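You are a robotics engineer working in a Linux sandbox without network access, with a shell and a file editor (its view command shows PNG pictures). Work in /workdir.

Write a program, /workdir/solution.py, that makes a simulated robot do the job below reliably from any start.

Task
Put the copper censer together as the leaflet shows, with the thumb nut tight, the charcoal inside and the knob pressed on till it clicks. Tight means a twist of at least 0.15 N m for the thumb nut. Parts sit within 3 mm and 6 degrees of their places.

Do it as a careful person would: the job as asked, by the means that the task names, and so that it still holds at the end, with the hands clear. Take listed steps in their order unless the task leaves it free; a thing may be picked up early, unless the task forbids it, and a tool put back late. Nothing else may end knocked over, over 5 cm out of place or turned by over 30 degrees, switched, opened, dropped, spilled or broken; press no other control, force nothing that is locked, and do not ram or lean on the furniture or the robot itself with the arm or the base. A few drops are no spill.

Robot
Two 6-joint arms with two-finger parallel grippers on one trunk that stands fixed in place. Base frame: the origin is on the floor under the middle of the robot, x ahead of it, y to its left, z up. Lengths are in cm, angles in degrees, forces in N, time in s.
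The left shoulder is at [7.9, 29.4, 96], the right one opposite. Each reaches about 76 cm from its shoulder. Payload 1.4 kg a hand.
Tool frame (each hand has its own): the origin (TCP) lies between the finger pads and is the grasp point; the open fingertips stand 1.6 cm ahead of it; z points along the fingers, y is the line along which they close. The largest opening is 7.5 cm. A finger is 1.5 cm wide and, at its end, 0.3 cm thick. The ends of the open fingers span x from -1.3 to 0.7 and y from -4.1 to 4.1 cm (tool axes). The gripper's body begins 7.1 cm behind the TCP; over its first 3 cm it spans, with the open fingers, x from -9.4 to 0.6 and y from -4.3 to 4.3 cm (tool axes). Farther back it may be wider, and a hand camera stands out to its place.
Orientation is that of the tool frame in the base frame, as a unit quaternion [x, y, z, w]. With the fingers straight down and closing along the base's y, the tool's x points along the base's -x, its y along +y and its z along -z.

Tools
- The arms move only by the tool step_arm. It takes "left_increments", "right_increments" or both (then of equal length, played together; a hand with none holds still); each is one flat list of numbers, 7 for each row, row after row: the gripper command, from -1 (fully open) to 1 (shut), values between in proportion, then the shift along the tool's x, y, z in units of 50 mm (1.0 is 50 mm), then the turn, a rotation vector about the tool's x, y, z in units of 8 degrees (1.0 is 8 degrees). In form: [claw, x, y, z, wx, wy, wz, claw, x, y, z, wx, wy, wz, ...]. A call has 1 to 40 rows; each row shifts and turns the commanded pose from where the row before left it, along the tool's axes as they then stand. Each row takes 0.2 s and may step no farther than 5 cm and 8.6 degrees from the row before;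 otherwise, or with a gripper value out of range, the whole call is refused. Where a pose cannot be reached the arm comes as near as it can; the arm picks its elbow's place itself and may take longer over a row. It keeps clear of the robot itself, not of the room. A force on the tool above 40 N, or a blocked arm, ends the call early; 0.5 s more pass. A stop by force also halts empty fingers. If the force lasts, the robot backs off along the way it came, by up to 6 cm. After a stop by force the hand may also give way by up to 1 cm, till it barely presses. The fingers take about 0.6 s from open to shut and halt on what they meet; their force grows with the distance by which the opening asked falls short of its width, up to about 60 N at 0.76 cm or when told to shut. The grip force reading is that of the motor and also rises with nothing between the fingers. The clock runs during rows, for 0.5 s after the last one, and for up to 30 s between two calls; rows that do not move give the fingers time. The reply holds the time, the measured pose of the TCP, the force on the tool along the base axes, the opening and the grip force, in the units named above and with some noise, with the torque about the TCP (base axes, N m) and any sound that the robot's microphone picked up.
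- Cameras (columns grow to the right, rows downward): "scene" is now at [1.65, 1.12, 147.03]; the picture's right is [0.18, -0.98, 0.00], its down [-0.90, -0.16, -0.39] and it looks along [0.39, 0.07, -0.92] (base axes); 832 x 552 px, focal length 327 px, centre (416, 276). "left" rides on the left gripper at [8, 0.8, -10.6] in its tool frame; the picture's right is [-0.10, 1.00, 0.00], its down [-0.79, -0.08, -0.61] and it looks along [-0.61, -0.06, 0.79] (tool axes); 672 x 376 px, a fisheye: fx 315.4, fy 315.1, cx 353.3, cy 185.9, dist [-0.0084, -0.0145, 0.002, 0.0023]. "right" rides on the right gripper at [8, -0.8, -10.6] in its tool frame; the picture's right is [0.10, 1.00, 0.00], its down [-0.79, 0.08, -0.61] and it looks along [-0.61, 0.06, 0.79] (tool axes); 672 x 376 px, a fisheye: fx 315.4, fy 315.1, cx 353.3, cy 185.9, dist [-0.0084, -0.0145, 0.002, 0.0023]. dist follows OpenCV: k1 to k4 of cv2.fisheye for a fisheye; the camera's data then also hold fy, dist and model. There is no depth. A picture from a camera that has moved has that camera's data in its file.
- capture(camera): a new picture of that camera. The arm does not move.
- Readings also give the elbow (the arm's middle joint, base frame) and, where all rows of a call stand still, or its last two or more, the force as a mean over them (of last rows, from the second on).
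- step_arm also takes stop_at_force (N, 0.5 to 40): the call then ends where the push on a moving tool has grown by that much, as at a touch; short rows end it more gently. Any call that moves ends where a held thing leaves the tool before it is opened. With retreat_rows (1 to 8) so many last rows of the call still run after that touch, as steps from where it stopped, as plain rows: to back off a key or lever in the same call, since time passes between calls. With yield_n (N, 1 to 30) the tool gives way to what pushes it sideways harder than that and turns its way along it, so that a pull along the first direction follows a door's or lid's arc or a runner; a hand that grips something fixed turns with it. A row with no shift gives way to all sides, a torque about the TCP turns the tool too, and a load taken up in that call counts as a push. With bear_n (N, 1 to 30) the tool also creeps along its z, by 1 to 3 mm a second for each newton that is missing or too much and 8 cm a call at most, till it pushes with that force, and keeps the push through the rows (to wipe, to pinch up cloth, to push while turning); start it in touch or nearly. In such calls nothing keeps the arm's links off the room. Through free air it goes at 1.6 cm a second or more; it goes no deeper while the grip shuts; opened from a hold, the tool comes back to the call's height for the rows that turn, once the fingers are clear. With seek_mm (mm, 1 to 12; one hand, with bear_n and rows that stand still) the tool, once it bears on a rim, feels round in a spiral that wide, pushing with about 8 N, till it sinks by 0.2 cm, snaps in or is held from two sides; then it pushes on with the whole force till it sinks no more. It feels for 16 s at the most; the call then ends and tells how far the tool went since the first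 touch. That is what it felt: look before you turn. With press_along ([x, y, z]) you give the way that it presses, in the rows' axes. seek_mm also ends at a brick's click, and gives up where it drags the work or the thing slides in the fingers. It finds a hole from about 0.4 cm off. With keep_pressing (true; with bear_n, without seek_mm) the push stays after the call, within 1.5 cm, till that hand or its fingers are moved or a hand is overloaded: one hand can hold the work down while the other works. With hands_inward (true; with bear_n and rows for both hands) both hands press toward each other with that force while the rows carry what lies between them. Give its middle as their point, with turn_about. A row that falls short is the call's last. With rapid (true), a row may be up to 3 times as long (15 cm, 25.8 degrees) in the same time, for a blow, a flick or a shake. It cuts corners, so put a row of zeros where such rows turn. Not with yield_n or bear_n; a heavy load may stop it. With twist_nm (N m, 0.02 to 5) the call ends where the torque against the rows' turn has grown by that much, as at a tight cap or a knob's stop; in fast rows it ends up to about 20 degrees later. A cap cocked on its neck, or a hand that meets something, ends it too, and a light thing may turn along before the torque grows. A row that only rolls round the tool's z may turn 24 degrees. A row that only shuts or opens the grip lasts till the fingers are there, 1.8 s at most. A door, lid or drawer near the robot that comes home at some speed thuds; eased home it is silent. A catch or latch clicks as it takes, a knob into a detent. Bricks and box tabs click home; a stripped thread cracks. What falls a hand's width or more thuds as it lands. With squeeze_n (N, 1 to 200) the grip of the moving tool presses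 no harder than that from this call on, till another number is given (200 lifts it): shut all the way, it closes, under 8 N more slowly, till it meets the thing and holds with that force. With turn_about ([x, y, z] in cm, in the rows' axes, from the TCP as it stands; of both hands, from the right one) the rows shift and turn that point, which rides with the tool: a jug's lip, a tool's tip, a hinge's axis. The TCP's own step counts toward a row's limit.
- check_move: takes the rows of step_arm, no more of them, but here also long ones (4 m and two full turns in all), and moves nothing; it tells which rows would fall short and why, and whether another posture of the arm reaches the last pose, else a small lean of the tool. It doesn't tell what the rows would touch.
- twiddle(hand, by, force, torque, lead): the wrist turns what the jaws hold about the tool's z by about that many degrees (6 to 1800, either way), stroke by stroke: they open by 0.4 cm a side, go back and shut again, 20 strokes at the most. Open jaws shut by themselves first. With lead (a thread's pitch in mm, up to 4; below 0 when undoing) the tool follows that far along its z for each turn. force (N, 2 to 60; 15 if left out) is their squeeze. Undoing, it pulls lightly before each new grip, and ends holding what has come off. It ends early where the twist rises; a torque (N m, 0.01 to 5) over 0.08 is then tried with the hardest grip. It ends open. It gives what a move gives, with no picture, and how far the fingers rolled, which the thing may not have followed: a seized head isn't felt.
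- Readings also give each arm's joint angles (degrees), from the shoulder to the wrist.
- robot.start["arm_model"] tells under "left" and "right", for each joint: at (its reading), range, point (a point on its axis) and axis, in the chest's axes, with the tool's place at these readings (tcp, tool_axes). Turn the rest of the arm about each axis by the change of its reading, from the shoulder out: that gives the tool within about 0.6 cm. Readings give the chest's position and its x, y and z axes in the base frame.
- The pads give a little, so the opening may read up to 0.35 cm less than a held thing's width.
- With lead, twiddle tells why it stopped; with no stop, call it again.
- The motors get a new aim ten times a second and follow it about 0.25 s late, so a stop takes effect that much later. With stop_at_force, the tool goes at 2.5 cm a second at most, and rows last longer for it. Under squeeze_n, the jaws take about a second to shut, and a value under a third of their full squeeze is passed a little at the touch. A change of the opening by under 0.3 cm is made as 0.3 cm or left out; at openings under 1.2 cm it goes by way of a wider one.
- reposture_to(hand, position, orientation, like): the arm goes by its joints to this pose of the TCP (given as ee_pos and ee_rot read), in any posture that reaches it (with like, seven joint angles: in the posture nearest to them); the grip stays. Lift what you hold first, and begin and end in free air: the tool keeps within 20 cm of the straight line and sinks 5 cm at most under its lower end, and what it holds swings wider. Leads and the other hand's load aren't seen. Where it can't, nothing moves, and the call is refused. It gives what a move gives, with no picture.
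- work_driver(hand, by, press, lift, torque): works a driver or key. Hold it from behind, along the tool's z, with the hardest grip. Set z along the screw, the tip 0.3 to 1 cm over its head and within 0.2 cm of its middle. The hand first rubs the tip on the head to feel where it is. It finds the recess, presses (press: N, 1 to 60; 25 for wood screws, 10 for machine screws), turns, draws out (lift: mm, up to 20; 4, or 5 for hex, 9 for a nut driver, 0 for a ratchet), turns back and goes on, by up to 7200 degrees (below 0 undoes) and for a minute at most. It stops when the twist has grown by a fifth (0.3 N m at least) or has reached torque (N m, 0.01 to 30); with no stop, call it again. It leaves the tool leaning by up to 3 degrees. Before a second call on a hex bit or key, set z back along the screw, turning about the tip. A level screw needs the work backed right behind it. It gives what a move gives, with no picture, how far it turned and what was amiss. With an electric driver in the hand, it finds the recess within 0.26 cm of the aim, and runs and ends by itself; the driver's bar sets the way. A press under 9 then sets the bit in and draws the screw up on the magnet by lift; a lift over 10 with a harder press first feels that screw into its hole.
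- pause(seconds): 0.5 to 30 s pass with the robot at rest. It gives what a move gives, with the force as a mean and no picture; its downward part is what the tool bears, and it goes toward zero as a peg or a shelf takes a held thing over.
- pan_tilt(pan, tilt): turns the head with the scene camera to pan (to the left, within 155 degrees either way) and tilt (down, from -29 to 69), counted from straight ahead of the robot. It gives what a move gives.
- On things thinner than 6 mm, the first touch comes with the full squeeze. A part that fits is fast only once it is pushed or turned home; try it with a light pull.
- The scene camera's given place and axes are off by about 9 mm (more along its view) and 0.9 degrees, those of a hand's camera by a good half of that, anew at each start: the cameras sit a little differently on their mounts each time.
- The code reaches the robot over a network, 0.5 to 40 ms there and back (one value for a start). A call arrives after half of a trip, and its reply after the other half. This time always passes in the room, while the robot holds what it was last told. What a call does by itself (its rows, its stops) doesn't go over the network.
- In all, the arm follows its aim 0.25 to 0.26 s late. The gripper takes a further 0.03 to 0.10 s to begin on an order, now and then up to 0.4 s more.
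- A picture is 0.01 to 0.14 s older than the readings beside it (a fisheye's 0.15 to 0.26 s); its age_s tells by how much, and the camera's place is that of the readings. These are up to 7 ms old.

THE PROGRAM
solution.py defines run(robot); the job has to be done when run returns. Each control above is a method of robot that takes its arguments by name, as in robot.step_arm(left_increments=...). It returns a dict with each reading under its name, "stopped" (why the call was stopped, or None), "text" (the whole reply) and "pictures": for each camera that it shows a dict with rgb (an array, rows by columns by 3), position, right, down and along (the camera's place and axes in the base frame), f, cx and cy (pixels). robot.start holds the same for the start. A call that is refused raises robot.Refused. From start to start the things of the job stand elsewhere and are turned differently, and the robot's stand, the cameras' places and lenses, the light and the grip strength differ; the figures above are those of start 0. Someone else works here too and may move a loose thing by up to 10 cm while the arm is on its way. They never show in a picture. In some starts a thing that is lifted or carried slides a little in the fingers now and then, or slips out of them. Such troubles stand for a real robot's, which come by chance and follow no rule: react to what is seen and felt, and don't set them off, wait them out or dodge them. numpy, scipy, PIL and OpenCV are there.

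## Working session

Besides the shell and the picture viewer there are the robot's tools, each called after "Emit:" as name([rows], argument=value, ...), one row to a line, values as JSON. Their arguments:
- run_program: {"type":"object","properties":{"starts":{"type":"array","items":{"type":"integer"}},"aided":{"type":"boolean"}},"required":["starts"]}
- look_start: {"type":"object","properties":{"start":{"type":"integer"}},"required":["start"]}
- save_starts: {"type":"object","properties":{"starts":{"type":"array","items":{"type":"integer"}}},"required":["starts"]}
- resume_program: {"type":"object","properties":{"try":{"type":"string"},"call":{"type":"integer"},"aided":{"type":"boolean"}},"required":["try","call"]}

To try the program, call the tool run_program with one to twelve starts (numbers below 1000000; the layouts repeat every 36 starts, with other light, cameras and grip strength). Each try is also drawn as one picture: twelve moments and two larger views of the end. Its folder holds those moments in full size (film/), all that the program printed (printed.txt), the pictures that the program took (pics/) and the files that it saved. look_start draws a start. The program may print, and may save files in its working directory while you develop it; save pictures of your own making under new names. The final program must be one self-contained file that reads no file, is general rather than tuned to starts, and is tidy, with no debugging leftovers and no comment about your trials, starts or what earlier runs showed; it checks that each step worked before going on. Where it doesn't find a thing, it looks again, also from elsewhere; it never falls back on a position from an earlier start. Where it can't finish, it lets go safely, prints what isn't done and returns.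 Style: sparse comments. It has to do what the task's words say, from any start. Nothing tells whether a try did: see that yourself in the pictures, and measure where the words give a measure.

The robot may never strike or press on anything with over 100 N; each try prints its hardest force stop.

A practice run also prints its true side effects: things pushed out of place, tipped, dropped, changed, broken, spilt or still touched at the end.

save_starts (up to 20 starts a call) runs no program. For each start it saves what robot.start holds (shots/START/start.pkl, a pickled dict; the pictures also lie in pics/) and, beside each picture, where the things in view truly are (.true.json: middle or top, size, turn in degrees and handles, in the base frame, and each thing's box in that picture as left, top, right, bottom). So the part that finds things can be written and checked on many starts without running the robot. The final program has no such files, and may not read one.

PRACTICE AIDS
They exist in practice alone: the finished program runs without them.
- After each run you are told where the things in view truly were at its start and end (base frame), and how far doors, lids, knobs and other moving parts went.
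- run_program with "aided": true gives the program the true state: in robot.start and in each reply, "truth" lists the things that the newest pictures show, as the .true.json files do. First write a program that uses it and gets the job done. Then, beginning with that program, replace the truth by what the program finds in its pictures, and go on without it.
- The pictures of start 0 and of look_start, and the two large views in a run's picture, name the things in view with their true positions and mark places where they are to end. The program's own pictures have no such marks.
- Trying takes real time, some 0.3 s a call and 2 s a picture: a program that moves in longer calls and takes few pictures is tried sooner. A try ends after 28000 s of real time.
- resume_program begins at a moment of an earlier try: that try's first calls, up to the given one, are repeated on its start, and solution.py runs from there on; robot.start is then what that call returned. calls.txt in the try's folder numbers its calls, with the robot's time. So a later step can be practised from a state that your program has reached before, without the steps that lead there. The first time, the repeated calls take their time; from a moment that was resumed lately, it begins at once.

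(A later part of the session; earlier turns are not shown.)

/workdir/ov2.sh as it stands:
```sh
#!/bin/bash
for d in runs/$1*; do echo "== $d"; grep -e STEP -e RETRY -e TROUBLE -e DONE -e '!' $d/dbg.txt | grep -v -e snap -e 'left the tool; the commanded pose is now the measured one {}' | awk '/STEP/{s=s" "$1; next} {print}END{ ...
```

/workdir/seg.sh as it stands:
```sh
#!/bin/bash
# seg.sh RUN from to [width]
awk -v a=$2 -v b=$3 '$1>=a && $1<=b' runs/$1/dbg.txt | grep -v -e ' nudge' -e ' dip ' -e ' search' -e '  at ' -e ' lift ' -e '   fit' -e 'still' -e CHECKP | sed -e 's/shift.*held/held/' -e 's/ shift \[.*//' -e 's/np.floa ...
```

Emit:
run_program(starts=[248,249,250,251,252,253,254,255,256,257,258,259], aided=true)

```text
start 248: the program ran to its end; ended at 921 s after 500 calls; force stops 0; side effects: none; picture: runs/037_start248/film.png
truly, at the start (base frame, cm): onyx censer foot middle [49.3, -2.2, 78.7], turned -26.0 degrees; turned stem middle [37.2, 25.1, 76.0], turned -97.0 degrees; brass ash dish middle [40.1, 10.9, 74.6], turned -162.0 degrees; copper bowl middle [57.2, 16.6, 76.5], turned -3.0 degrees; iron fire pan middle [41.2, -20.0, 75.6], turned 174.0 degrees; charcoal disc middle [51.3, -19.5, 74.6], turned -118.0 degrees; pierced lid middle [55.8, -30.7, 77.2], turned -43.0 degrees; thumb nut middle [34.1, -22.5, 74.7], turned -8.0 degrees; wooden knob middle [48.6, 15.1, 75.2], turned -136.0 degrees; leaflet middle [74.2, -4.0, 87.3], turned -90.0 degrees
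truly, at the end (base frame, cm): onyx censer foot middle [39.1, -1.4, 78.7], turned 112.0 degrees; copper bowl middle [39.1, -1.4, 83.2], turned 98.0 degrees; iron fire pan middle [39.0, -1.5, 84.1], turned -163.0 degrees; charcoal disc middle [39.0, -1.4, 85.8], turned -90.0 degrees; pierced lid middle [39.2, -1.4, 88.3], turned -2.0 degrees; wooden knob middle [39.2, -1.4, 91.9], turned -160.0 degrees
The censer is put together.

start 249: the program ran to its end; ended at 1081 s after 595 calls; force stops 0; side effects: none; picture: runs/037_start249/film.png
truly, at the start (base frame, cm): onyx censer foot middle [47.2, 9.0, 78.7], turned -63.0 degrees; turned stem middle [59.1, 2.0, 76.0], turned 124.0 degrees; brass ash dish middle [41.9, 29.2, 74.6], turned -97.0 degrees; copper bowl middle [60.2, 28.7, 76.5], turned -114.0 degrees; iron fire pan middle [57.6, -25.1, 75.6], turned 125.0 degrees; charcoal disc middle [60.0, -6.2, 74.6], turned -135.0 degrees; pierced lid middle [49.0, -7.7, 77.2], turned 160.0 degrees; thumb nut middle [58.7, 10.8, 74.7], turned 112.0 degrees; wooden knob middle [45.7, 22.7, 75.2], turned -170.0 degrees
truly, at the end (base frame, cm): onyx censer foot middle [43.0, 6.2, 78.7], turned 57.0 degrees; copper bowl middle [43.0, 6.2, 83.2], turned -27.0 degrees; iron fire pan middle [43.1, 6.2, 84.1], turned 164.0 degrees; charcoal disc middle [43.0, 6.1, 85.8], turned -174.0 degrees; pierced lid middle [43.0, 6.3, 88.3], turned 176.0 degrees; wooden knob middle [43.0, 6.3, 91.9], turned 166.0 degrees
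The censer is put together.

start 250: the program ran to its end; ended at 952 s after 491 calls; force stops 0; side effects: none; picture: runs/037_start250/film.png
truly, at the start (base frame, cm): onyx censer foot middle [44.4, -10.3, 78.7], turned 5.0 degrees; turned stem middle [62.4, 18.6, 76.0], turned 83.0 degrees; brass ash dish middle [53.3, 21.5, 74.6], turned -6.0 degrees; copper bowl middle [58.5, 3.0, 76.5], turned 26.0 degrees; iron fire pan middle [59.1, -30.5, 75.6], turned 92.0 degrees; charcoal disc middle [44.0, -34.4, 74.6], turned -137.0 degrees; pierced lid middle [48.4, -23.2, 77.2], turned 4.0 degrees; thumb nut middle [42.4, 8.1, 74.7], turned 47.0 degrees; wooden knob middle [45.2, 1.4, 75.2], turned -180.0 degrees
truly, at the end (base frame, cm): onyx censer foot middle [44.6, -9.8, 78.7], turned 144.0 degrees; turned stem middle [44.5, -9.8, 78.4], turned -171.0 degrees; brass ash dish middle [44.5, -9.8, 81.0], turned 97.0 degrees; copper bowl middle [44.6, -9.8, 83.2], turned 148.0 degrees; iron fire pan middle [44.5, -9.8, 84.1], turned 119.0 degrees; pierced lid middle [44.6, -9.9, 88.3], turned 22.0 degrees; wooden knob middle [44.6, -9.9, 91.9], turned 168.0 degrees
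The censer is put together.

start 251: the program ran to its end; ended at 826 s after 428 calls; force stops 0; side effects: none; picture: runs/037_start251/film.png
truly, at the start (base frame, cm): onyx censer foot middle [48.9, 6.9, 78.7], turned -2.0 degrees; turned stem middle [30.4, 32.6, 76.0], turned -103.0 degrees; brass ash dish middle [34.0, 19.8, 74.6], turned 95.0 degrees; copper bowl middle [40.0, 31.3, 76.5], turned 12.0 degrees; iron fire pan middle [51.0, -21.0, 75.6], turned -107.0 degrees; charcoal disc middle [42.5, -24.6, 74.6], turned 108.0 degrees; pierced lid middle [45.2, -10.5, 77.2], turned 98.0 degrees; thumb nut middle [31.7, -12.3, 74.7], turned -36.0 degrees; wooden knob middle [42.4, 19.0, 75.2], turned 63.0 degrees; leaflet middle [66.6, 3.3, 87.3], turned -90.0 degrees
truly, at the end (base frame, cm): onyx censer foot middle [34.3, 2.5, 78.7], turned 148.0 degrees; copper bowl middle [34.3, 2.4, 83.2], turned 131.0 degrees; charcoal disc middle [34.3, 2.4, 85.8], turned 147.0 degrees; pierced lid middle [34.3, 2.5, 88.3], turned 120.0 degrees; wooden knob middle [34.3, 2.5, 91.9], turned 35.0 degrees
The censer is put together.

start 252: the program ran to its end; ended at 973 s after 504 calls; force stops 0; side effects: none; picture: runs/037_start252/film.png
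truly, at the start (base frame, cm): onyx censer foot middle [55.6, 14.9, 78.7], turned 86.0 degrees; turned stem middle [44.8, 19.5, 76.0], turned -1.0 degrees; brass ash dish middle [36.1, 17.7, 74.6], turned 154.0 degrees; copper bowl middle [45.1, 30.5, 76.5], turned 70.0 degrees; iron fire pan middle [39.6, -17.7, 75.6], turned 86.0 degrees; charcoal disc middle [35.7, -3.3, 74.6], turned 47.0 degrees; pierced lid middle [52.1, -9.7, 77.2], turned -58.0 degrees; thumb nut middle [40.6, -11.6, 74.7], turned -116.0 degrees; wooden knob middle [39.8, 5.0, 75.2], turned 122.0 degrees
truly, at the end (base frame, cm): onyx censer foot middle [42.7, 7.3, 78.7], turned -150.0 degrees; turned stem middle [42.6, 7.3, 78.4], turned 120.0 degrees; copper bowl middle [42.7, 7.3, 83.2], turned 173.0 degrees; iron fire pan middle [42.7, 7.4, 84.1], turned 110.0 degrees; charcoal disc middle [42.7, 7.3, 85.8], turned 64.0 degrees; pierced lid middle [42.7, 7.4, 88.3], turned -36.0 degrees; wooden knob middle [42.7, 7.4, 91.9], turned 127.0 degrees
The censer is put together.

start 253: the program ran to its end; ended at 922 s after 485 calls; force stops 0; side effects: none; picture: runs/037_start253/film.png
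truly, at the start (base frame, cm): onyx censer foot middle [47.8, 1.7, 78.7], turned -133.0 degrees; turned stem middle [35.6, 10.2, 76.0], turned -147.0 degrees; brass ash dish middle [39.8, 26.3, 74.6], turned -175.0 degrees; copper bowl middle [49.9, 18.0, 76.5], turned 3.0 degrees; iron fire pan middle [39.6, -17.8, 75.6], turned 17.0 degrees; charcoal disc middle [58.7, -10.5, 74.6], turned 128.0 degrees; pierced lid middle [61.9, -27.8, 77.2], turned 167.0 degrees; thumb nut middle [48.6, -10.8, 74.7], turned 46.0 degrees; wooden knob middle [36.4, 20.2, 75.2], turned 100.0 degrees
truly, at the end (base frame, cm): onyx censer foot middle [38.6, -0.1, 78.7], turned 4.0 degrees; copper bowl middle [38.6, -0.1, 83.2], turned 115.0 degrees; charcoal disc middle [38.5, -0.1, 85.8], turned 150.0 degrees; pierced lid middle [38.7, -0.1, 88.3], turned -153.0 degrees; wooden knob middle [38.7, -0.1, 91.9], turned 76.0 degrees
The censer is put together.

start 254: the program ran to its end; ended at 904 s after 474 calls; force stops 0; side effects: none; picture: runs/037_start254/film.png
truly, at the start (base frame, cm): onyx censer foot middle [48.2, -11.9, 78.7], turned 51.0 degrees; turned stem middle [53.5, 9.9, 76.0], turned 176.0 degrees; brass ash dish middle [36.4, 22.3, 74.6], turned -167.0 degrees; copper bowl middle [49.0, 21.4, 76.5], turned -156.0 degrees; iron fire pan middle [36.0, -33.2, 75.6], turned -20.0 degrees; charcoal disc middle [36.3, -16.2, 74.6], turned -68.0 degrees; pierced lid middle [51.8, -31.0, 77.2], turned -161.0 degrees; thumb nut middle [34.3, 12.8, 74.7], turned -27.0 degrees; wooden knob middle [45.7, 2.3, 75.2], turned -45.0 degrees
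truly, at the end (base frame, cm): onyx censer foot middle [45.2, -9.3, 78.7], turned -162.0 degrees; turned stem middle [45.2, -9.2, 78.4], turned -64.0 degrees; brass ash dish middle [45.2, -9.2, 81.0], turned -57.0 degrees; copper bowl middle [45.2, -9.2, 83.2], turned -52.0 degrees; iron fire pan middle [45.1, -9.1, 84.1], turned 15.0 degrees; charcoal disc middle [45.2, -9.2, 85.8], turned -63.0 degrees; pierced lid middle [45.2, -9.3, 88.3], turned -132.0 degrees; wooden knob middle [45.2, -9.3, 91.9], turned -45.0 degrees
The censer is put together.

start 255: the program ran to its end; ended at 1015 s after 526 calls; force stops 0; side effects: none; picture: runs/037_start255/film.png
truly, at the start (base frame, cm): onyx censer foot middle [36.1, -10.6, 78.7], turned -33.0 degrees; turned stem middle [32.2, 4.8, 76.0], turned 16.0 degrees; brass ash dish middle [34.1, 18.5, 74.6], turned 113.0 degrees; copper bowl middle [51.1, -4.7, 76.5], turned 179.0 degrees; iron fire pan middle [30.3, -26.3, 75.6], turned -91.0 degrees; charcoal disc middle [56.6, -30.5, 74.6], turned 24.0 degrees; pierced lid middle [31.5, -36.9, 77.2], turned 177.0 degrees; thumb nut middle [41.9, 12.6, 74.7], turned 119.0 degrees; wooden knob middle [53.5, 6.0, 75.2], turned 177.0 degrees; leaflet middle [67.7, -0.2, 87.3], turned -91.0 degrees
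truly, at the end (base frame, cm): onyx censer foot middle [34.0, -8.2, 78.7], turned -107.0 degrees; copper bowl middle [33.9, -8.2, 83.2], turned 105.0 degrees; iron fire pan middle [34.0, -8.1, 84.1], turned -101.0 degrees; charcoal disc middle [34.0, -8.2, 85.8], turned 63.0 degrees; pierced lid middle [33.9, -8.1, 88.3], turned -116.0 degrees; wooden knob middle [33.9, -8.1, 91.9], turned 149.0 degrees
The censer is put together.

start 256: the program ran to its end; ended at 1035 s after 551 calls; force stops 0; side effects: none; picture: runs/037_start256/film.png
truly, at the start (base frame, cm): onyx censer foot middle [54.3, 2.7, 78.7], turned 172.0 degrees; turned stem middle [38.9, 24.7, 76.0], turned 72.0 degrees; brass ash dish middle [42.4, 13.0, 74.6], turned -45.0 degrees; copper bowl middle [52.1, 31.0, 76.5], turned -42.0 degrees; iron fire pan middle [36.9, -12.9, 75.6], turned -149.0 degrees; charcoal disc middle [37.8, 2.9, 74.6], turned -87.0 degrees; pierced lid middle [48.9, -14.8, 77.2], turned 85.0 degrees; thumb nut middle [58.0, -29.7, 74.7], turned 32.0 degrees; wooden knob middle [51.3, 13.8, 75.2], turned -55.0 degrees
truly, at the end (base frame, cm): onyx censer foot middle [39.2, 2.3, 78.7], turned -86.0 degrees; copper bowl middle [39.2, 2.3, 83.2], turned 29.0 degrees; charcoal disc middle [39.2, 2.3, 85.8], turned -80.0 degrees; pierced lid middle [39.2, 2.3, 88.3], turned 110.0 degrees; wooden knob middle [39.2, 2.3, 91.9], turned -76.0 degrees
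The censer is put together.

start 257: the program ran to its end; ended at 553 s after 276 calls; force stops 0; side effects: none; picture: runs/037_start257/film.png
truly, at the start (base frame, cm): onyx censer foot middle [52.0, -3.7, 78.7], turned -25.0 degrees; turned stem middle [53.7, 12.3, 76.0], turned 73.0 degrees; brass ash dish middle [37.8, 16.8, 74.6], turned 8.0 degrees; copper bowl middle [57.0, 22.9, 76.5], turned -151.0 degrees; iron fire pan middle [56.6, -31.0, 75.6], turned 55.0 degrees; charcoal disc middle [40.7, -32.7, 74.6], turned -111.0 degrees; pierced lid middle [46.1, -21.3, 77.2], turned -88.0 degrees; thumb nut middle [35.4, -3.4, 74.7], turned -102.0 degrees; wooden knob middle [36.0, 8.6, 75.2], turned -144.0 degrees; leaflet middle [72.0, -8.4, 87.3], turned -90.0 degrees
truly, at the end (base frame, cm): onyx censer foot middle [39.9, -3.3, 78.7], turned -17.0 degrees; brass ash dish middle [39.8, -3.3, 81.0], turned -10.0 degrees; copper bowl middle [56.1, -17.0, 76.5], turned -119.0 degrees; iron fire pan middle [56.6, -31.0, 75.6], turned 55.0 degrees; charcoal disc middle [40.7, -32.7, 74.6], turned -111.0 degrees; pierced lid middle [45.7, -22.7, 77.2], turned -91.0 degrees; thumb nut middle [35.6, -26.3, 74.7], turned -129.0 degrees; wooden knob middle [36.0, 8.6, 75.2], turned -144.0 degrees
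Stopped: the bowl is not where it was.
Not done: put the bowl on the rod; start the thumb nut; tighten the thumb nut; stand the fire pan in the bowl; lay the charcoal on the pan; put the lid on; press the knob on.

start 258: the program ran to its end; ended at 1032 s after 568 calls; force stops 0; side effects: none; picture: runs/037_start258/film.png
truly, at the start (base frame, cm): onyx censer foot middle [50.1, -5.1, 78.7], turned -104.0 degrees; turned stem middle [48.4, 13.4, 76.0], turned -133.0 degrees; brass ash dish middle [42.6, 23.4, 74.6], turned 171.0 degrees; copper bowl middle [63.2, 22.2, 76.5], turned -176.0 degrees; iron fire pan middle [39.7, -22.4, 75.6], turned 150.0 degrees; charcoal disc middle [49.1, -35.8, 74.6], turned 26.0 degrees; pierced lid middle [53.8, -21.3, 77.2], turned -90.0 degrees; thumb nut middle [44.8, 7.3, 74.7], turned -31.0 degrees; wooden knob middle [39.6, 2.3, 75.2], turned 10.0 degrees; leaflet middle [73.0, -6.7, 87.3], turned -90.0 degrees
truly, at the end (base frame, cm): onyx censer foot middle [38.7, -2.8, 78.7], turned -112.0 degrees; turned stem middle [38.6, -2.8, 78.4], turned -172.0 degrees; copper bowl middle [38.7, -2.8, 83.2], turned 124.0 degrees; iron fire pan middle [38.7, -2.8, 84.1], turned 177.0 degrees; pierced lid middle [38.6, -2.8, 88.3], turned -61.0 degrees; thumb nut middle [38.7, -2.8, 83.2], turned -102.0 degrees; wooden knob middle [38.6, -2.8, 91.9], turned -2.0 degrees
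The censer is put together.

start 259: the program ran to its end; ended at 1332 s after 734 calls; force stops 0; side effects: none; picture: runs/037_start259/film.png
truly, at the start (base frame, cm): onyx censer foot middle [56.4, -22.4, 78.7], turned -162.0 degrees; turned stem middle [45.3, 4.9, 76.0], turned 86.0 degrees; brass ash dish middle [46.7, 20.2, 74.6], turned 101.0 degrees; copper bowl middle [62.3, 6.2, 76.5], turned -88.0 degrees; iron fire pan middle [65.1, -3.7, 75.6], turned 3.0 degrees; charcoal disc middle [54.3, -38.7, 74.6], turned 136.0 degrees; pierced lid middle [49.1, -5.2, 77.2], turned 107.0 degrees; thumb nut middle [48.5, 11.6, 74.7], turned -19.0 degrees; wooden knob middle [56.2, 16.1, 75.2], turned -5.0 degrees
truly, at the end (base frame, cm): onyx censer foot middle [49.1, -19.7, 78.7], turned -15.0 degrees; turned stem middle [49.1, -19.7, 78.4], turned -163.0 degrees; brass ash dish middle [49.1, -19.7, 81.0], turned -166.0 degrees; copper bowl middle [49.1, -19.7, 83.2], turned 7.0 degrees; pierced lid middle [49.1, -19.6, 88.3], turned 90.0 degrees; wooden knob middle [49.1, -19.6, 91.9], turned -54.0 degrees
The censer is put together.
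```

```bash
cd /workdir && ./ov2.sh 037 | cut -c1-220 | head -120; python3 dev/t29.py 037
```

```text
== runs/037_start248
500 DONE 47
steps at 0 11 50 89 127 165 199 303 347 413 458
== runs/037_start249
595 DONE 95
steps at 0 11 42 106 154 193 252 361 401 510 555
== runs/037_start250
491 DONE 68
steps at 0 11 11 54 108 180 237 338 384 415 456
== runs/037_start251
428 DONE 46
steps at 0 11 45 82 117 156 184 282 322 353 387
== runs/037_start252
113 ! MISSED dish
113 RETRY the ash dish is not where it was
504 DONE 74
steps at 0 11 71 110 164 203 238 357 390 433 469
== runs/037_start253
177 ! MISSED nut
177 RETRY the thumb nut is not where it was
485 DONE 54
steps at 0 12 44 83 131 173 220 327 369 412 449
== runs/037_start254
474 DONE 63
steps at 0 11 43 94 133 177 210 320 353 387 438
== runs/037_start255
526 DONE 45
steps at 0 11 45 84 121 166 202 326 376 415 449
== runs/037_start256
551 DONE 59
steps at 0 12 79 113 152 196 232 354 407 460 498
== runs/037_start257
14 ! MISSED nut
14 RETRY the thumb nut is not where it was
180 RETRY the bowl slipped out of the fingers
190 RETRY the bowl is not where it was
201 RETRY the bowl is not where it was
211 RETRY the bowl is not where it was
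221 RETRY the bowl is not where it was
231 RETRY the bowl is not where it was
241 RETRY the bowl is not where it was
251 RETRY the bowl is not where it was
261 RETRY the bowl is not where it was
271 RETRY the bowl is not where it was
271 TROUBLE the bowl is not where it was
276 DONE 103
steps at 0 11 91 129 166
== runs/037_start258
217 RETRY the bowl slipped out of the fingers
568 DONE 71
steps at 0 11 71 124 166 284 316 419 458 500 533
== runs/037_start259
41 RETRY the foot is not where it was
734 DONE 105
steps at 0 11 77 123 191 263 335 442 512 605 643
('disc', False) 13 err mean [-0.03 -0.01] sd [0.05 0.05] true mean [-0.03  0.02] sd [0.11 0.06]
   big: []
('disc', True) 4 err mean [0.04 0.02] sd [0.04 0.03] true mean [-0.04  0.04] sd [0.17 0.09]
   big: []
('lid', False) 11 err mean [-0.05 -0.04] sd [0.04 0.05] true mean [0.04 0.04] sd [0.05 0.05]
   big: []
('pan', False) 11 err mean [ 0.01 -0.  ] sd [0.04 0.03] true mean [-0.01  0.  ] sd [0.08 0.04]
   big: []
('pan', True) 1 err mean [0.01 0.  ] sd [0. 0.] true mean [-0.17 -0.01] sd [0. 0.]
   big: []
```

View /workdir/runs/037_start257/film.png

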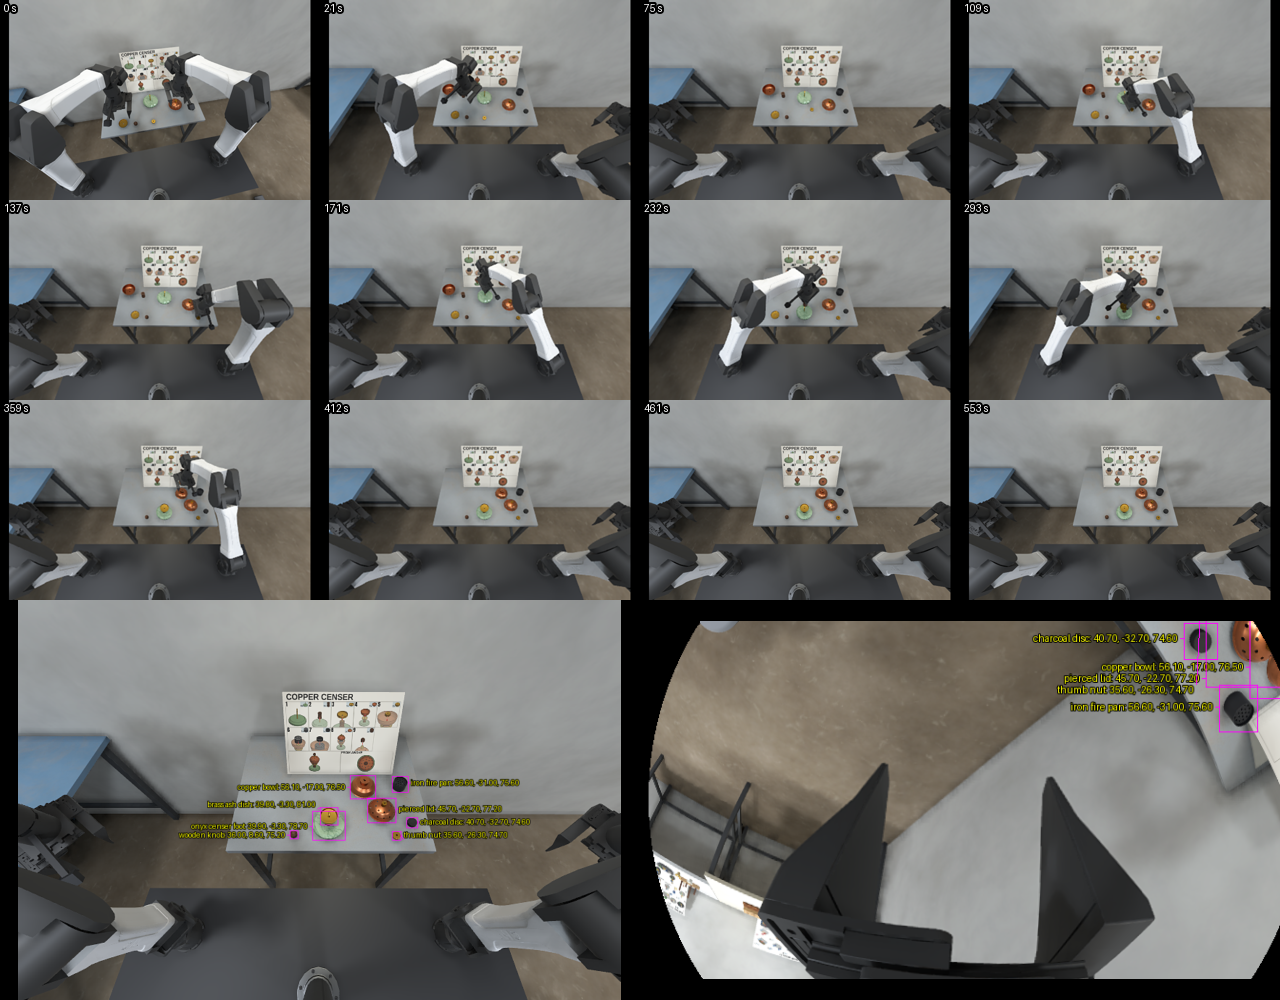

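```bash
cd /workdir && ./seg.sh 037_start257 166 215 230; ls runs/037_start257 | tr '\n' ' ' | cut -c1-1500
```

```text
166 LOOK left p [40.12 -3.86 86.36]
166    share 0.96 [-0.12  0.25  0.37]
166    SITS dish (array([-0.12,  0.25,  0.37]), (2.2287785778916063)) TRUE dish off [0.  0.1] z 0.01 tilt 0 rel 3 base yaw -17
166 STEP put the bowl on the rod 56
166 PICK bowl (15, 1, (-7.9582641369761316), (-44.912157750047314), array([39.85, -3.74, 80.67]), 0) left
166 travel left [57.45 28.55 84.11] z 88.1115380332142 margin 0.8 27
169 LOOK left p [57.02 28.38 83.97]
172 LOOK left p [57.78 28.29 81.27]
175 LOOK left p [57.58 27.7  78.96]
175    miss [-0.07  0.03  0.01]
175    miss [-0.07  0.03  0.01]
176    width 0.46 moved [-0.1   0.1  -0.26]
179    hold 0.22 0.66 [ 0.13 -0.3   0.04] [ 0.52  2.68 -0.59]
179    hold again 0.67 [ 0.08 -0.44  0.22] [ 1.55  4.15 -1.02]
179 LOOK left p [57.6  27.81 81.32] held bowl at [57.2  22.75 76.61] up [-0.78  2.58] tilt 2.7/4 err [ 0.46 -0.14  0.18] rel-foot est [17.35 26.49] err [0.52 0.31]
179 travel left [43.13 -0.16 92.22] z 83.32426445843164 margin 0.2 21
180 RETRY the bowl slipped out of the fingers
184 travel left [ 20.  50. 100.] z 92.74168955555355 margin 6.2 23
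187 found bowl 0.99 [ 54.14 -16.46  74.  ] 0 [-1.96  0.54]
187 travel right [ 54.14 -16.46  83.96] z 83.96 margin 2.5 30
190 LOOK right p [ 54.12 -16.59  83.22]
190    LIES bowl 0.24:43/75 0.21:43/116 0.20:43/-53 0.18:0/-180 0.18:43/-61 180
190 RETRY the bowl is not where it was
194 travel right [ 20. -50. 100.] z 83.28283254215057 margin 0.2 19
197 found bowl 0.99 [ 54.14 -16.46  74.  ] 0 [-1.96  0.54]
197 travel right [ 54.14 -16.46  83.96] z 83.96 margin 2.2 30
201 LOOK right p [ 53.98 -16.13  83.63]
201    LIES bowl 0.29:43/53 0.26:43/63 0.23:43/-70 0.23:43/87 0.19:43/-150 180
201 RETRY the bowl is not where it was
205 travel right [ 20. -50. 100.] z 83.65380176983928 margin 0.4 19
208 found bowl 0.99 [ 54.14 -16.46  74.  ] 0 [-1.96  0.54]
208 travel right [ 54.14 -16.46  83.96] z 83.96 margin 2.2 30
211 LOOK right p [ 54.02 -16.36  83.7 ]
211    LIES bowl 0.32:43/67 0.28:43/56 0.28:43/-68 0.24:43/88 0.21:43/-117 180
211 RETRY the bowl is not where it was
215 travel right [ 20. -50. 100.] z 83.72575649851069 margin 0.4 19
calls.txt dbg.txt film film.png log.pkl look007.jpg look011.jpg look014.jpg look024.jpg look027.jpg look030.jpg look033.jpg look037.jpg look041.jpg look048.jpg look054.jpg look057.jpg look060.jpg look063.jpg look074.jpg look077.jpg look084.jpg look091.jpg look095.jpg look099.jpg look102.jpg look106.jpg look109.jpg look112.jpg look118.jpg look123.jpg look129.jpg look132.jpg look136.jpg look139.jpg look143.jpg look146.jpg look150.jpg look156.jpg look160.jpg look166.jpg look169.jpg look172.jpg look175.jpg look179.jpg look190.jpg look201.jpg look211.jpg look221.jpg look231.jpg look241.jpg look251.jpg look261.jpg look271.jpg pics printed.txt solution.py 
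```

```bash
cd /workdir && cat dev/shapes.py dev/seats.py dev/survey.py dev/bench.py
```

```text
SHAPES = {
    'foot': Shape(('green', [0, 0, 5.29, 0, 5.59, 0.31, 5.59, 1.56, 4.89, 2.24, 3.6, 2.4, 0.29, 2.4]), ('brass', [0.29, 2.4,
                  0.29, 9.11, 0.19, 9.29, 0, 9.29]), solid=False),
    'stem': Shape(('wood', [0.36, 0, 1.39, 0, 1.39, 0.84, 0.98, 1.28, 1.27, 1.87, 1.27, 2.08, 0.98, 2.65, 1.4, 3.12,
                  1.4, 3.97, 0.36, 3.97, 0.36, 0]), creases=[0.36, 3.97]),
    'dish': Shape(('brass', [1, 0, 2.76, 0, 2.8, 1.18, 2.63, 1.18, 2.59, 0.22, 0.31, 0.22, 0.31, 0, 1, 0])),
    'bowl': Shape(('copper', [0.28, 0, 1.6, 0, 1.6, 0.4, 1.1, 0.8, 1.1, 1.2, 2.75, 1.37, 3.81, 2.16, 4.29, 3.02, 4.66,
                  3.94, 4.84, 4.96, 4.5, 4.96, 4.41, 3.94, 4.04, 3.02, 2.8, 1.79, 0.28, 1.79, 0.28, 0]), creases=[4.5,
                  4.96, 0.28, 1.79]),
    'nut': Shape(('brass', [0.29, 0, 0.93, 0, 0.93, 0.49, 1.37, 0.49, 1.37, 1.25, 1.24, 1.38, 0.29, 1.38, 0.29, 0]),
                  creases=[0.29, 1.38]),
    'pan': Shape(('black', [0, 2.57, 2.3, 2.57, 2.3, 0, 2.48, 0, 2.47, 3.27, 2.3, 3.27, 2.3, 2.77, 0, 2.77]),
                 mark=(2.7, 0.18, -1, 0.4)),
    'disc': Shape(('black', [0, 0, 1.55, 0, 1.64, 0.09, 1.64, 1.19, 1.55, 1.28, 0, 1.28]), mark=(1.11, 1.6, 1, 1.0)),
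    'lid': Shape(('copper', [0, 0, 4.46, 0, 4.46, 0.56, 4.94, 0.56, 4.94, 0.78, 4.65, 0.78, 4.36, 1.9, 3.5, 2.98,
                  2.65, 3.62, 0.84, 4.1]), ('brass', [0.84, 4.1, 0.84, 5.57, 0.35, 5.57, 0.35, 6.32, 0.23, 6.47, 0,
                  6.47])),
    'knob': Shape(('wood', [0, 0, 1.01, 0, 1.23, 0.37, 1.23, 1.62, 0.56, 2.42, 0, 2.5])),
}
SEATS = {'foot': 0.0, 'stem': 2.4, 'dish': 6.4, 'bowl': 6.67, 'nut': 8.45, 'pan': 8.45, 'disc': 11.22, 'lid': 11.07,
         'knob': 16.68}
ROD, PAN_RIM = 9.29, 0.5
DEPTHS = {'lid': 0.22, 'knob': 0.35}
NAMES = {'foot': 'foot', 'stem': 'stem', 'dish': 'ash dish', 'bowl': 'bowl', 'nut': 'thumb nut', 'pan': 'fire pan',
         'disc': 'charcoal', 'lid': 'lid', 'knob': 'knob'}
PITCH, STROKE, TURNING_WIDTH, TIGHT = 0.1, 104, 4.0, 0.15
BY_SIZE = ('foot', 'lid', 'bowl', 'dish', 'pan', 'stem', 'disc', 'nut', 'knob')
SUPPORTS = {'pan': 'bowl', 'disc': 'pan', 'lid': 'bowl', 'knob': 'lid'}
SLACK = {'pan': 0.17, 'disc': 0.19, 'lid': 0.22, 'knob': 0.25}
THREADED = ('stem', 'dish', 'bowl')
LIES = {'stem': (90,), 'dish': (90, 180), 'bowl': (43,), 'nut': (90, 180), 'pan': (90, 180), 'disc': (90,), 'knob': (90,)}
REVERSIBLE = ('stem', 'disc')
ATTEMPTS = 10


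def on_level(cam, point, z):
    """Where the ray through a point meets the level z."""
    return cam.at + (point - cam.at) * (z - cam.at[2]) / (point[2] - cam.at[2])


def ring(n):
    angle = np.arange(n) * 2 * np.pi / n
    return np.c_[np.cos(angle), np.sin(angle), 0 * angle]


def table_around(cam, body):
    """The share of the ground round a body that looks like the table."""
    rings = np.stack([np.r_[body.middle()[:2], TABLE] + ring(24) * (body.shape.radius + gap) for gap in (1.2, 2.2)])
    free = np.isinf(body.hit(cam.at, unit(rings.reshape(-1, 3) - cam.at))[0])
    return float(sample(cam.looks['table'], cam.project(rings)).ravel()[free].mean())


def find_on_table(cam, group, known):
    """How well and where a picture best shows a group of bodies (the first on the table), apart from known ones."""
    base = group[0]
    best, half = (0.55 if base.shape.solid else 0.4, None), np.mean([b.middle() for b in group], 0) - base.at
    tile = np.stack(np.meshgrid(np.arange(-4, 4.1, 0.5), np.arange(-4, 4.1, 0.5), [min(base.shape.height / 2, 2.5)]), -1)[:, :, 0]
    for x in np.arange(25, 78, 7.0):
        for y in np.arange(-56, 57, 7.0):
            at = np.array([x - half[0], y - half[1], base.at[2]])
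            uv = cam.project([x, y, TABLE] + tile)
            if (sample(cam.looks[base.shape.stuff[0]], uv) * cam.sees(uv)).sum() < 4:
                continue
            for reach, scales in ((4.0, (1.0,)), (0.8, (0.95, 1.05))):
                score, shift = search(cam, [b.moved(np.eye(3), at - base.at) for b in group], reach, scales=scales)
                at = on_level(cam, at + shift + half, base.at[2] + half[2]) - half
            ray = unit(at + half - cam.at)[None]
            if score and score > best[0] and all(np.isinf(other.hit(cam.at, ray)[0][0]) for other in known):
                score *= ramp(table_around(cam, Body(base.shape, at, base.up)), 0.1, 0.45)
                best = max(best, (score, at), key=lambda b: b[0])
    return best


def lies(part):
    """The ways in which a part can rest on the table, as headings and tilts."""
    yaws = range(0, 180 if part.name in REVERSIBLE else 360, 30)
    return [(0, 0)] + [(yaw, tilt) for tilt in LIES.get(part.name, ()) for yaw in (yaws if tilt < 180 else [0])]


def in_view(cam, body, others):
    """The share of a body that the picture should show."""
    X = np.vstack([body.middle(), body.middle() + ring(8) * (body.shape.radius + 0.5)])
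    uv, far = cam.project(X), np.linalg.norm(X - cam.at, axis=1)
    free = cam.sees(uv, 10) & (sample(cam.hidden, uv[None])[0] < 0.5)
    for other in others:
        free &= other.hit(cam.at, unit(X - cam.at))[0] > far
    return free.mean()


def within(body, other):
    """Tell whether a body would stand inside a larger one."""
    radii = body.shape.radius, other.shape.radius
    return radii[0] < radii[1] and np.linalg.norm(body.middle() - other.middle()) < 0.4 * radii[1] + radii[0] * 1.3


def find_bounds(cam, parts):
    """The table's front edge (x), the span of y that surely is table, and the leaflet's foot (x, least y, most y)."""
    low = min(part.at[1] - part.shape.radius for part in parts)
    high = max(part.at[1] + part.shape.radius for part in parts)
    xs, ys = np.arange(18, 85, 0.5), np.arange(low - 5, high + 5, 0.5)
    uv = cam.project(np.stack(np.meshgrid(xs, ys, [TABLE], indexing='ij'), -1)[:, :, 0])
    table = sample(cam.looks['table'], uv)[:, np.abs(ys - (low + high) / 2) < 20].mean(1) > 0.8
    front = min([part.at[0] - part.shape.radius for part in parts] + list(xs[table][:1] + 2.0))
    colour = sample(cv2.blur(cam.rgb, (3, 3)), uv) / cam.grey
    paper = (colour.min(2) > 1.05) & (colour[..., 1] > 1.13) & (xs > front + 15)[:, None]
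    rows = np.flatnonzero(paper.sum(1) > 40)
    if not len(rows):
        return front, (low, high), (max(part.at[0] + part.shape.radius for part in parts), low, high)
    span = ys[paper[rows[0]:rows[0] + 6].mean(0) > 0.5]
    return front, (low, high), (xs[rows[0]] - 1.0, np.median(span) - 24, np.median(span) + 24)


class Part(Body):
    def __init__(self, name, at, fitted=False, spare=0.0):
        super().__init__(SHAPES[name], at)
        self.name, self.fitted, self.spare = name, fitted or name == 'foot', spare
        self.doubt, self.stray, self.route = 2.0, np.zeros(2), None
        self.lost = self.missed = self.fallen = False


def grouped(parts):
    """The censer as far as it is built, then each loose part."""
    stack = [part for part in parts if part.fitted]
    return [stack] * bool(stack) + [[part] for part in parts if not part.fitted]


class Bench:
    """What is known of the parts, and the ways of looking at them."""

    def __init__(self, robot):
        self.link = Link(robot)
        self.arms = self.link.arms
        self.parts = {name: Part(name, TABLE * UP) for name in BY_SIZE}
        for part in self.parts.values():
            part.lost = True
        self.scene_shift, self.bounds, self.leeway, self.retries, self.twists = np.zeros(3), None, 0, 0, []

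    def standing(self):
        return [self.parts[name] for name in SEATS if not self.parts[name].lost]

    def others(self, part):
        return [other for other in self.standing() if other is not part]

    def groups(self):
        return grouped(self.standing())

    def scene(self, tilt=57):
        self.link.call('pan_tilt', pan=0, tilt=tilt)
        cam = Camera(self.link.call('capture', camera='scene')['pictures']['scene'])
        cam.at = cam.at + self.scene_shift
        cam.grey = table_colour(cam)
        cam.looks, cam.hidden = materials(cam, cam.grey), np.zeros(cam.rgb.shape[:2], np.float32)
        return cam

    def picture(self, arm):
        """A picture of the hand's camera, with the tool's pose."""
        arm.rest()
        cam = Camera(self.link.call('capture', camera=arm.name)['pictures'][arm.name])
        p, R, axes, _ = arm.chain(arm.q)
        if arm.mount is None:
            offset, contrast = find_mount(cam, p, R, arm.width)
            if contrast < 0.25:
                raise Trouble(f'the {arm.name} camera does not show its fingers')
            arm.mount = ((cam.at - p) @ R, R.T @ cam.R, offset)
        place, facing, offset = arm.mount
        R = cam.R @ facing.T
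        p, R = cam.at - R @ place + arm.shift, turn(arm.twist @ axes[3:]) @ R
        cam.at, cam.R = p + R @ (place + offset), R @ facing
        if arm.grey is None:
            arm.grey = table_colour(cam)
        cam.looks, cam.hidden = materials(cam, arm.grey), finger_mask(cam, p, R, arm.width)
        return cam, p, R

    def look(self, arm, wanted=None, ignored=None):
        """Fit the hand's true pose, the held part and the places of the parts in view; gives the parts seen."""
        cam, p, R = self.picture(arm)
        gone = np.linalg.norm(arm.p - arm.seen_from)
        arm.doubt = arm.doubt + np.diag(np.r_[[0.05 + 0.008 * gone] * 3, [np.radians(0.3 + 0.025 * gone)] * 3] ** 2)
        arm.seen_from = arm.p
        if arm.load:
            self.check_hold(arm, cam, p, R)
        held = [arm.hold.moved(R, p)] if arm.load else []
        found = []
        for group in filter(None, ([part for part in group if part is not ignored] for group in self.groups())):
            middle = np.mean([part.middle() for part in group], 0)
            far = np.linalg.norm(middle - cam.at)
            if far < 48 and unit(middle - cam.at) @ cam.R[:, 2] > 0.45 and not group[0].missed:
                blur = np.sqrt(group[0].doubt ** 2 + arm.doubt[0, 0] + arm.doubt[3, 3] * far ** 2)
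                reach = np.clip(2.5 * blur, 2.5 if wanted in group else 1.0, 4.5)
                others = [part for part in self.standing() if part not in group] + held
                score, shift = search(cam, group, reach, others, (0.95, 1.0, 1.05) if blur > 0.8 else (1.0,))
                dbg('   search', group[-1].name, score and round(score, 2), shift, round(reach, 1))
                if score and score > (0.5 if group[0].shape.solid else 0.35):
                    found.append((group, middle, shift))
                elif score is not None and score < 0.2 and not group[0].fitted:
                    group[0].missed = in_view(cam, group[0], others) > 0.3 + far / 150
                    dbg('! MISSED' if group[0].missed else '   search hidden', group[0].name)
        seen = self.fit_view(arm, cam, p, found, held)
        arm.view = cam
        dbg_look(self, arm, cam, seen)
        return seen

    def fit_view(self, arm, cam, p, found, held):
        """Least squares for the hand's pose (six numbers) and each found group's place on the table (two each)."""
        n = 6 + 2 * len(found)
        prior = np.diag(np.r_[np.zeros(6), np.repeat([group[0].doubt ** -2 for group, _, _ in found], 2)])
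        prior[:6, :6] = np.linalg.inv(arm.doubt)

        def rows(i, X, G):
            J = np.zeros((len(G), n))
            J[:, :6], J[:, 6 + 2 * i:8 + 2 * i] = -np.c_[G, np.cross(X - p, G)], G[:, :2]
            return J

        H, g = prior.copy(), np.zeros(n)
        for i, (_, middle, shift) in enumerate(found):
            G = Body(None, middle, middle + shift - cam.at).axes().T * [[1], [1], [0.08]]
            G *= cam.f[0] / np.linalg.norm(middle - cam.at) / 1.5
            J = rows(i, middle, G)
            H, g = H + J.T @ J, g + J.T @ G @ shift
        x, at, R, shares = np.linalg.solve(H, g), cam.at, cam.R, []
        for reach in (6, 4, 3, 2, 2, 0):
            cam.at, cam.R = p + x[:3] + turn(x[3:6]) @ (at - p), turn(x[3:6]) @ R
            if not reach:
                break
            bodies = {part: Body(part.shape, part.at, part.up) for part in self.standing()}
            for i, (group, _, _) in enumerate(found):
                for part in group:
                    bodies[part].at[:2] += x[6 + 2 * i:8 + 2 * i]
            front = [body.moved(turn(x[3:6]), p + x[:3] - turn(x[3:6]) @ p) for body in held]
            H, g, shares = prior.copy(), -prior @ x, []
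            for i, (group, _, _) in enumerate(found):
                fits = []
                for part in group:
                    others = [body for other, body in bodies.items() if other is not part] + front
                    X, G, offset, weight, share = evidence(cam, bodies[part], others, reach)
                    J = rows(i, X, G)
                    H, g = H + J.T @ (J * weight[:, None]), g + J.T @ (weight * offset)
                    clash = not part.fitted and any(within(bodies[part], bodies[other]) for other in self.others(part))
                    fits.append((share * (not clash), len(X) + 1e-6))
                shares.append(np.average(*np.array(fits).T[:1], weights=np.array(fits)[:, 1]))
            x = x + np.linalg.solve(H, g)
        dbg('   fit', x[:3], np.degrees(x[3:6]), ' '.join(f'{f[0][-1].name}:{s:.2f}' for f, s in zip(found, shares)))
        if min(shares, default=1) < 0.3:
            cam.at, cam.R = at, R
            return self.fit_view(arm, cam, p, [f for f, s in zip(found, shares) if s > min(shares)], held)
        arm.correct(x[:3], x[3:6])
        arm.doubt = np.linalg.inv(H)[:6, :6]
        for i, (group, _, _) in enumerate(found):
            for part in group:
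                part.at[:2] += x[6 + 2 * i:8 + 2 * i]
                part.doubt = 0.5
        return [part for group, _, _ in found for part in group]

    def check_hold(self, arm, cam, p, R):
        """Fit the held part in the fingers. After the first look, only a clearly better fit counts as a slide."""
        body, others = arm.hold.moved(R, p), self.standing()
        if body.shape.mark and body.at[2] < TABLE + SEATS[arm.load.name] + 3.5 and \
                np.linalg.norm((body.at - self.parts['foot'].at)[:2]) < 5:
            return
        points = max((~match(cam, body, others, 2)[4]).sum(), 15)

        def score(fit):
            return on_edges(*match(cam, fit, others, 2)[2:]) / points

        best, near = body, fit_body(cam, body, others, 0.1, 1.5)[0]
        dbg('   hold', round(score(body), 2), round(score(near), 2), (near.at - body.at) @ R, np.degrees(near.up - body.up) @ R)
        if score(near) > max(score(body) + 0.25 * arm.hold_seen, 0.35):
            best = near
        if score(near) < 0.7:
            pad, (across, closing, _) = p + R @ PAD, R.T
            starts = [body.moved(np.eye(3), search(cam, [body], 1.2, others, (0.95, 1.0, 1.05))[1])]
            starts += [body.moved(Q, pad - Q @ pad) for Q in map(turn, 0.15 * np.array([across, -across, closing, -closing]))]
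            slid = max((fit_body(cam, start, others, 0.6, 8, (10, 7, 5, 3, 2, 2))[0] for start in starts), key=score)
            dbg('   hold again', round(score(slid), 2), (slid.at - body.at) @ R, np.degrees(slid.up - body.up) @ R)
            if score(slid) > max(score(near) + 0.15, 0.55) and np.linalg.norm(slid.middle() - body.middle()) < 1.6:
                best = slid
        arm.hold, arm.hold_seen = best.moved(R.T, -R.T @ p), True
```

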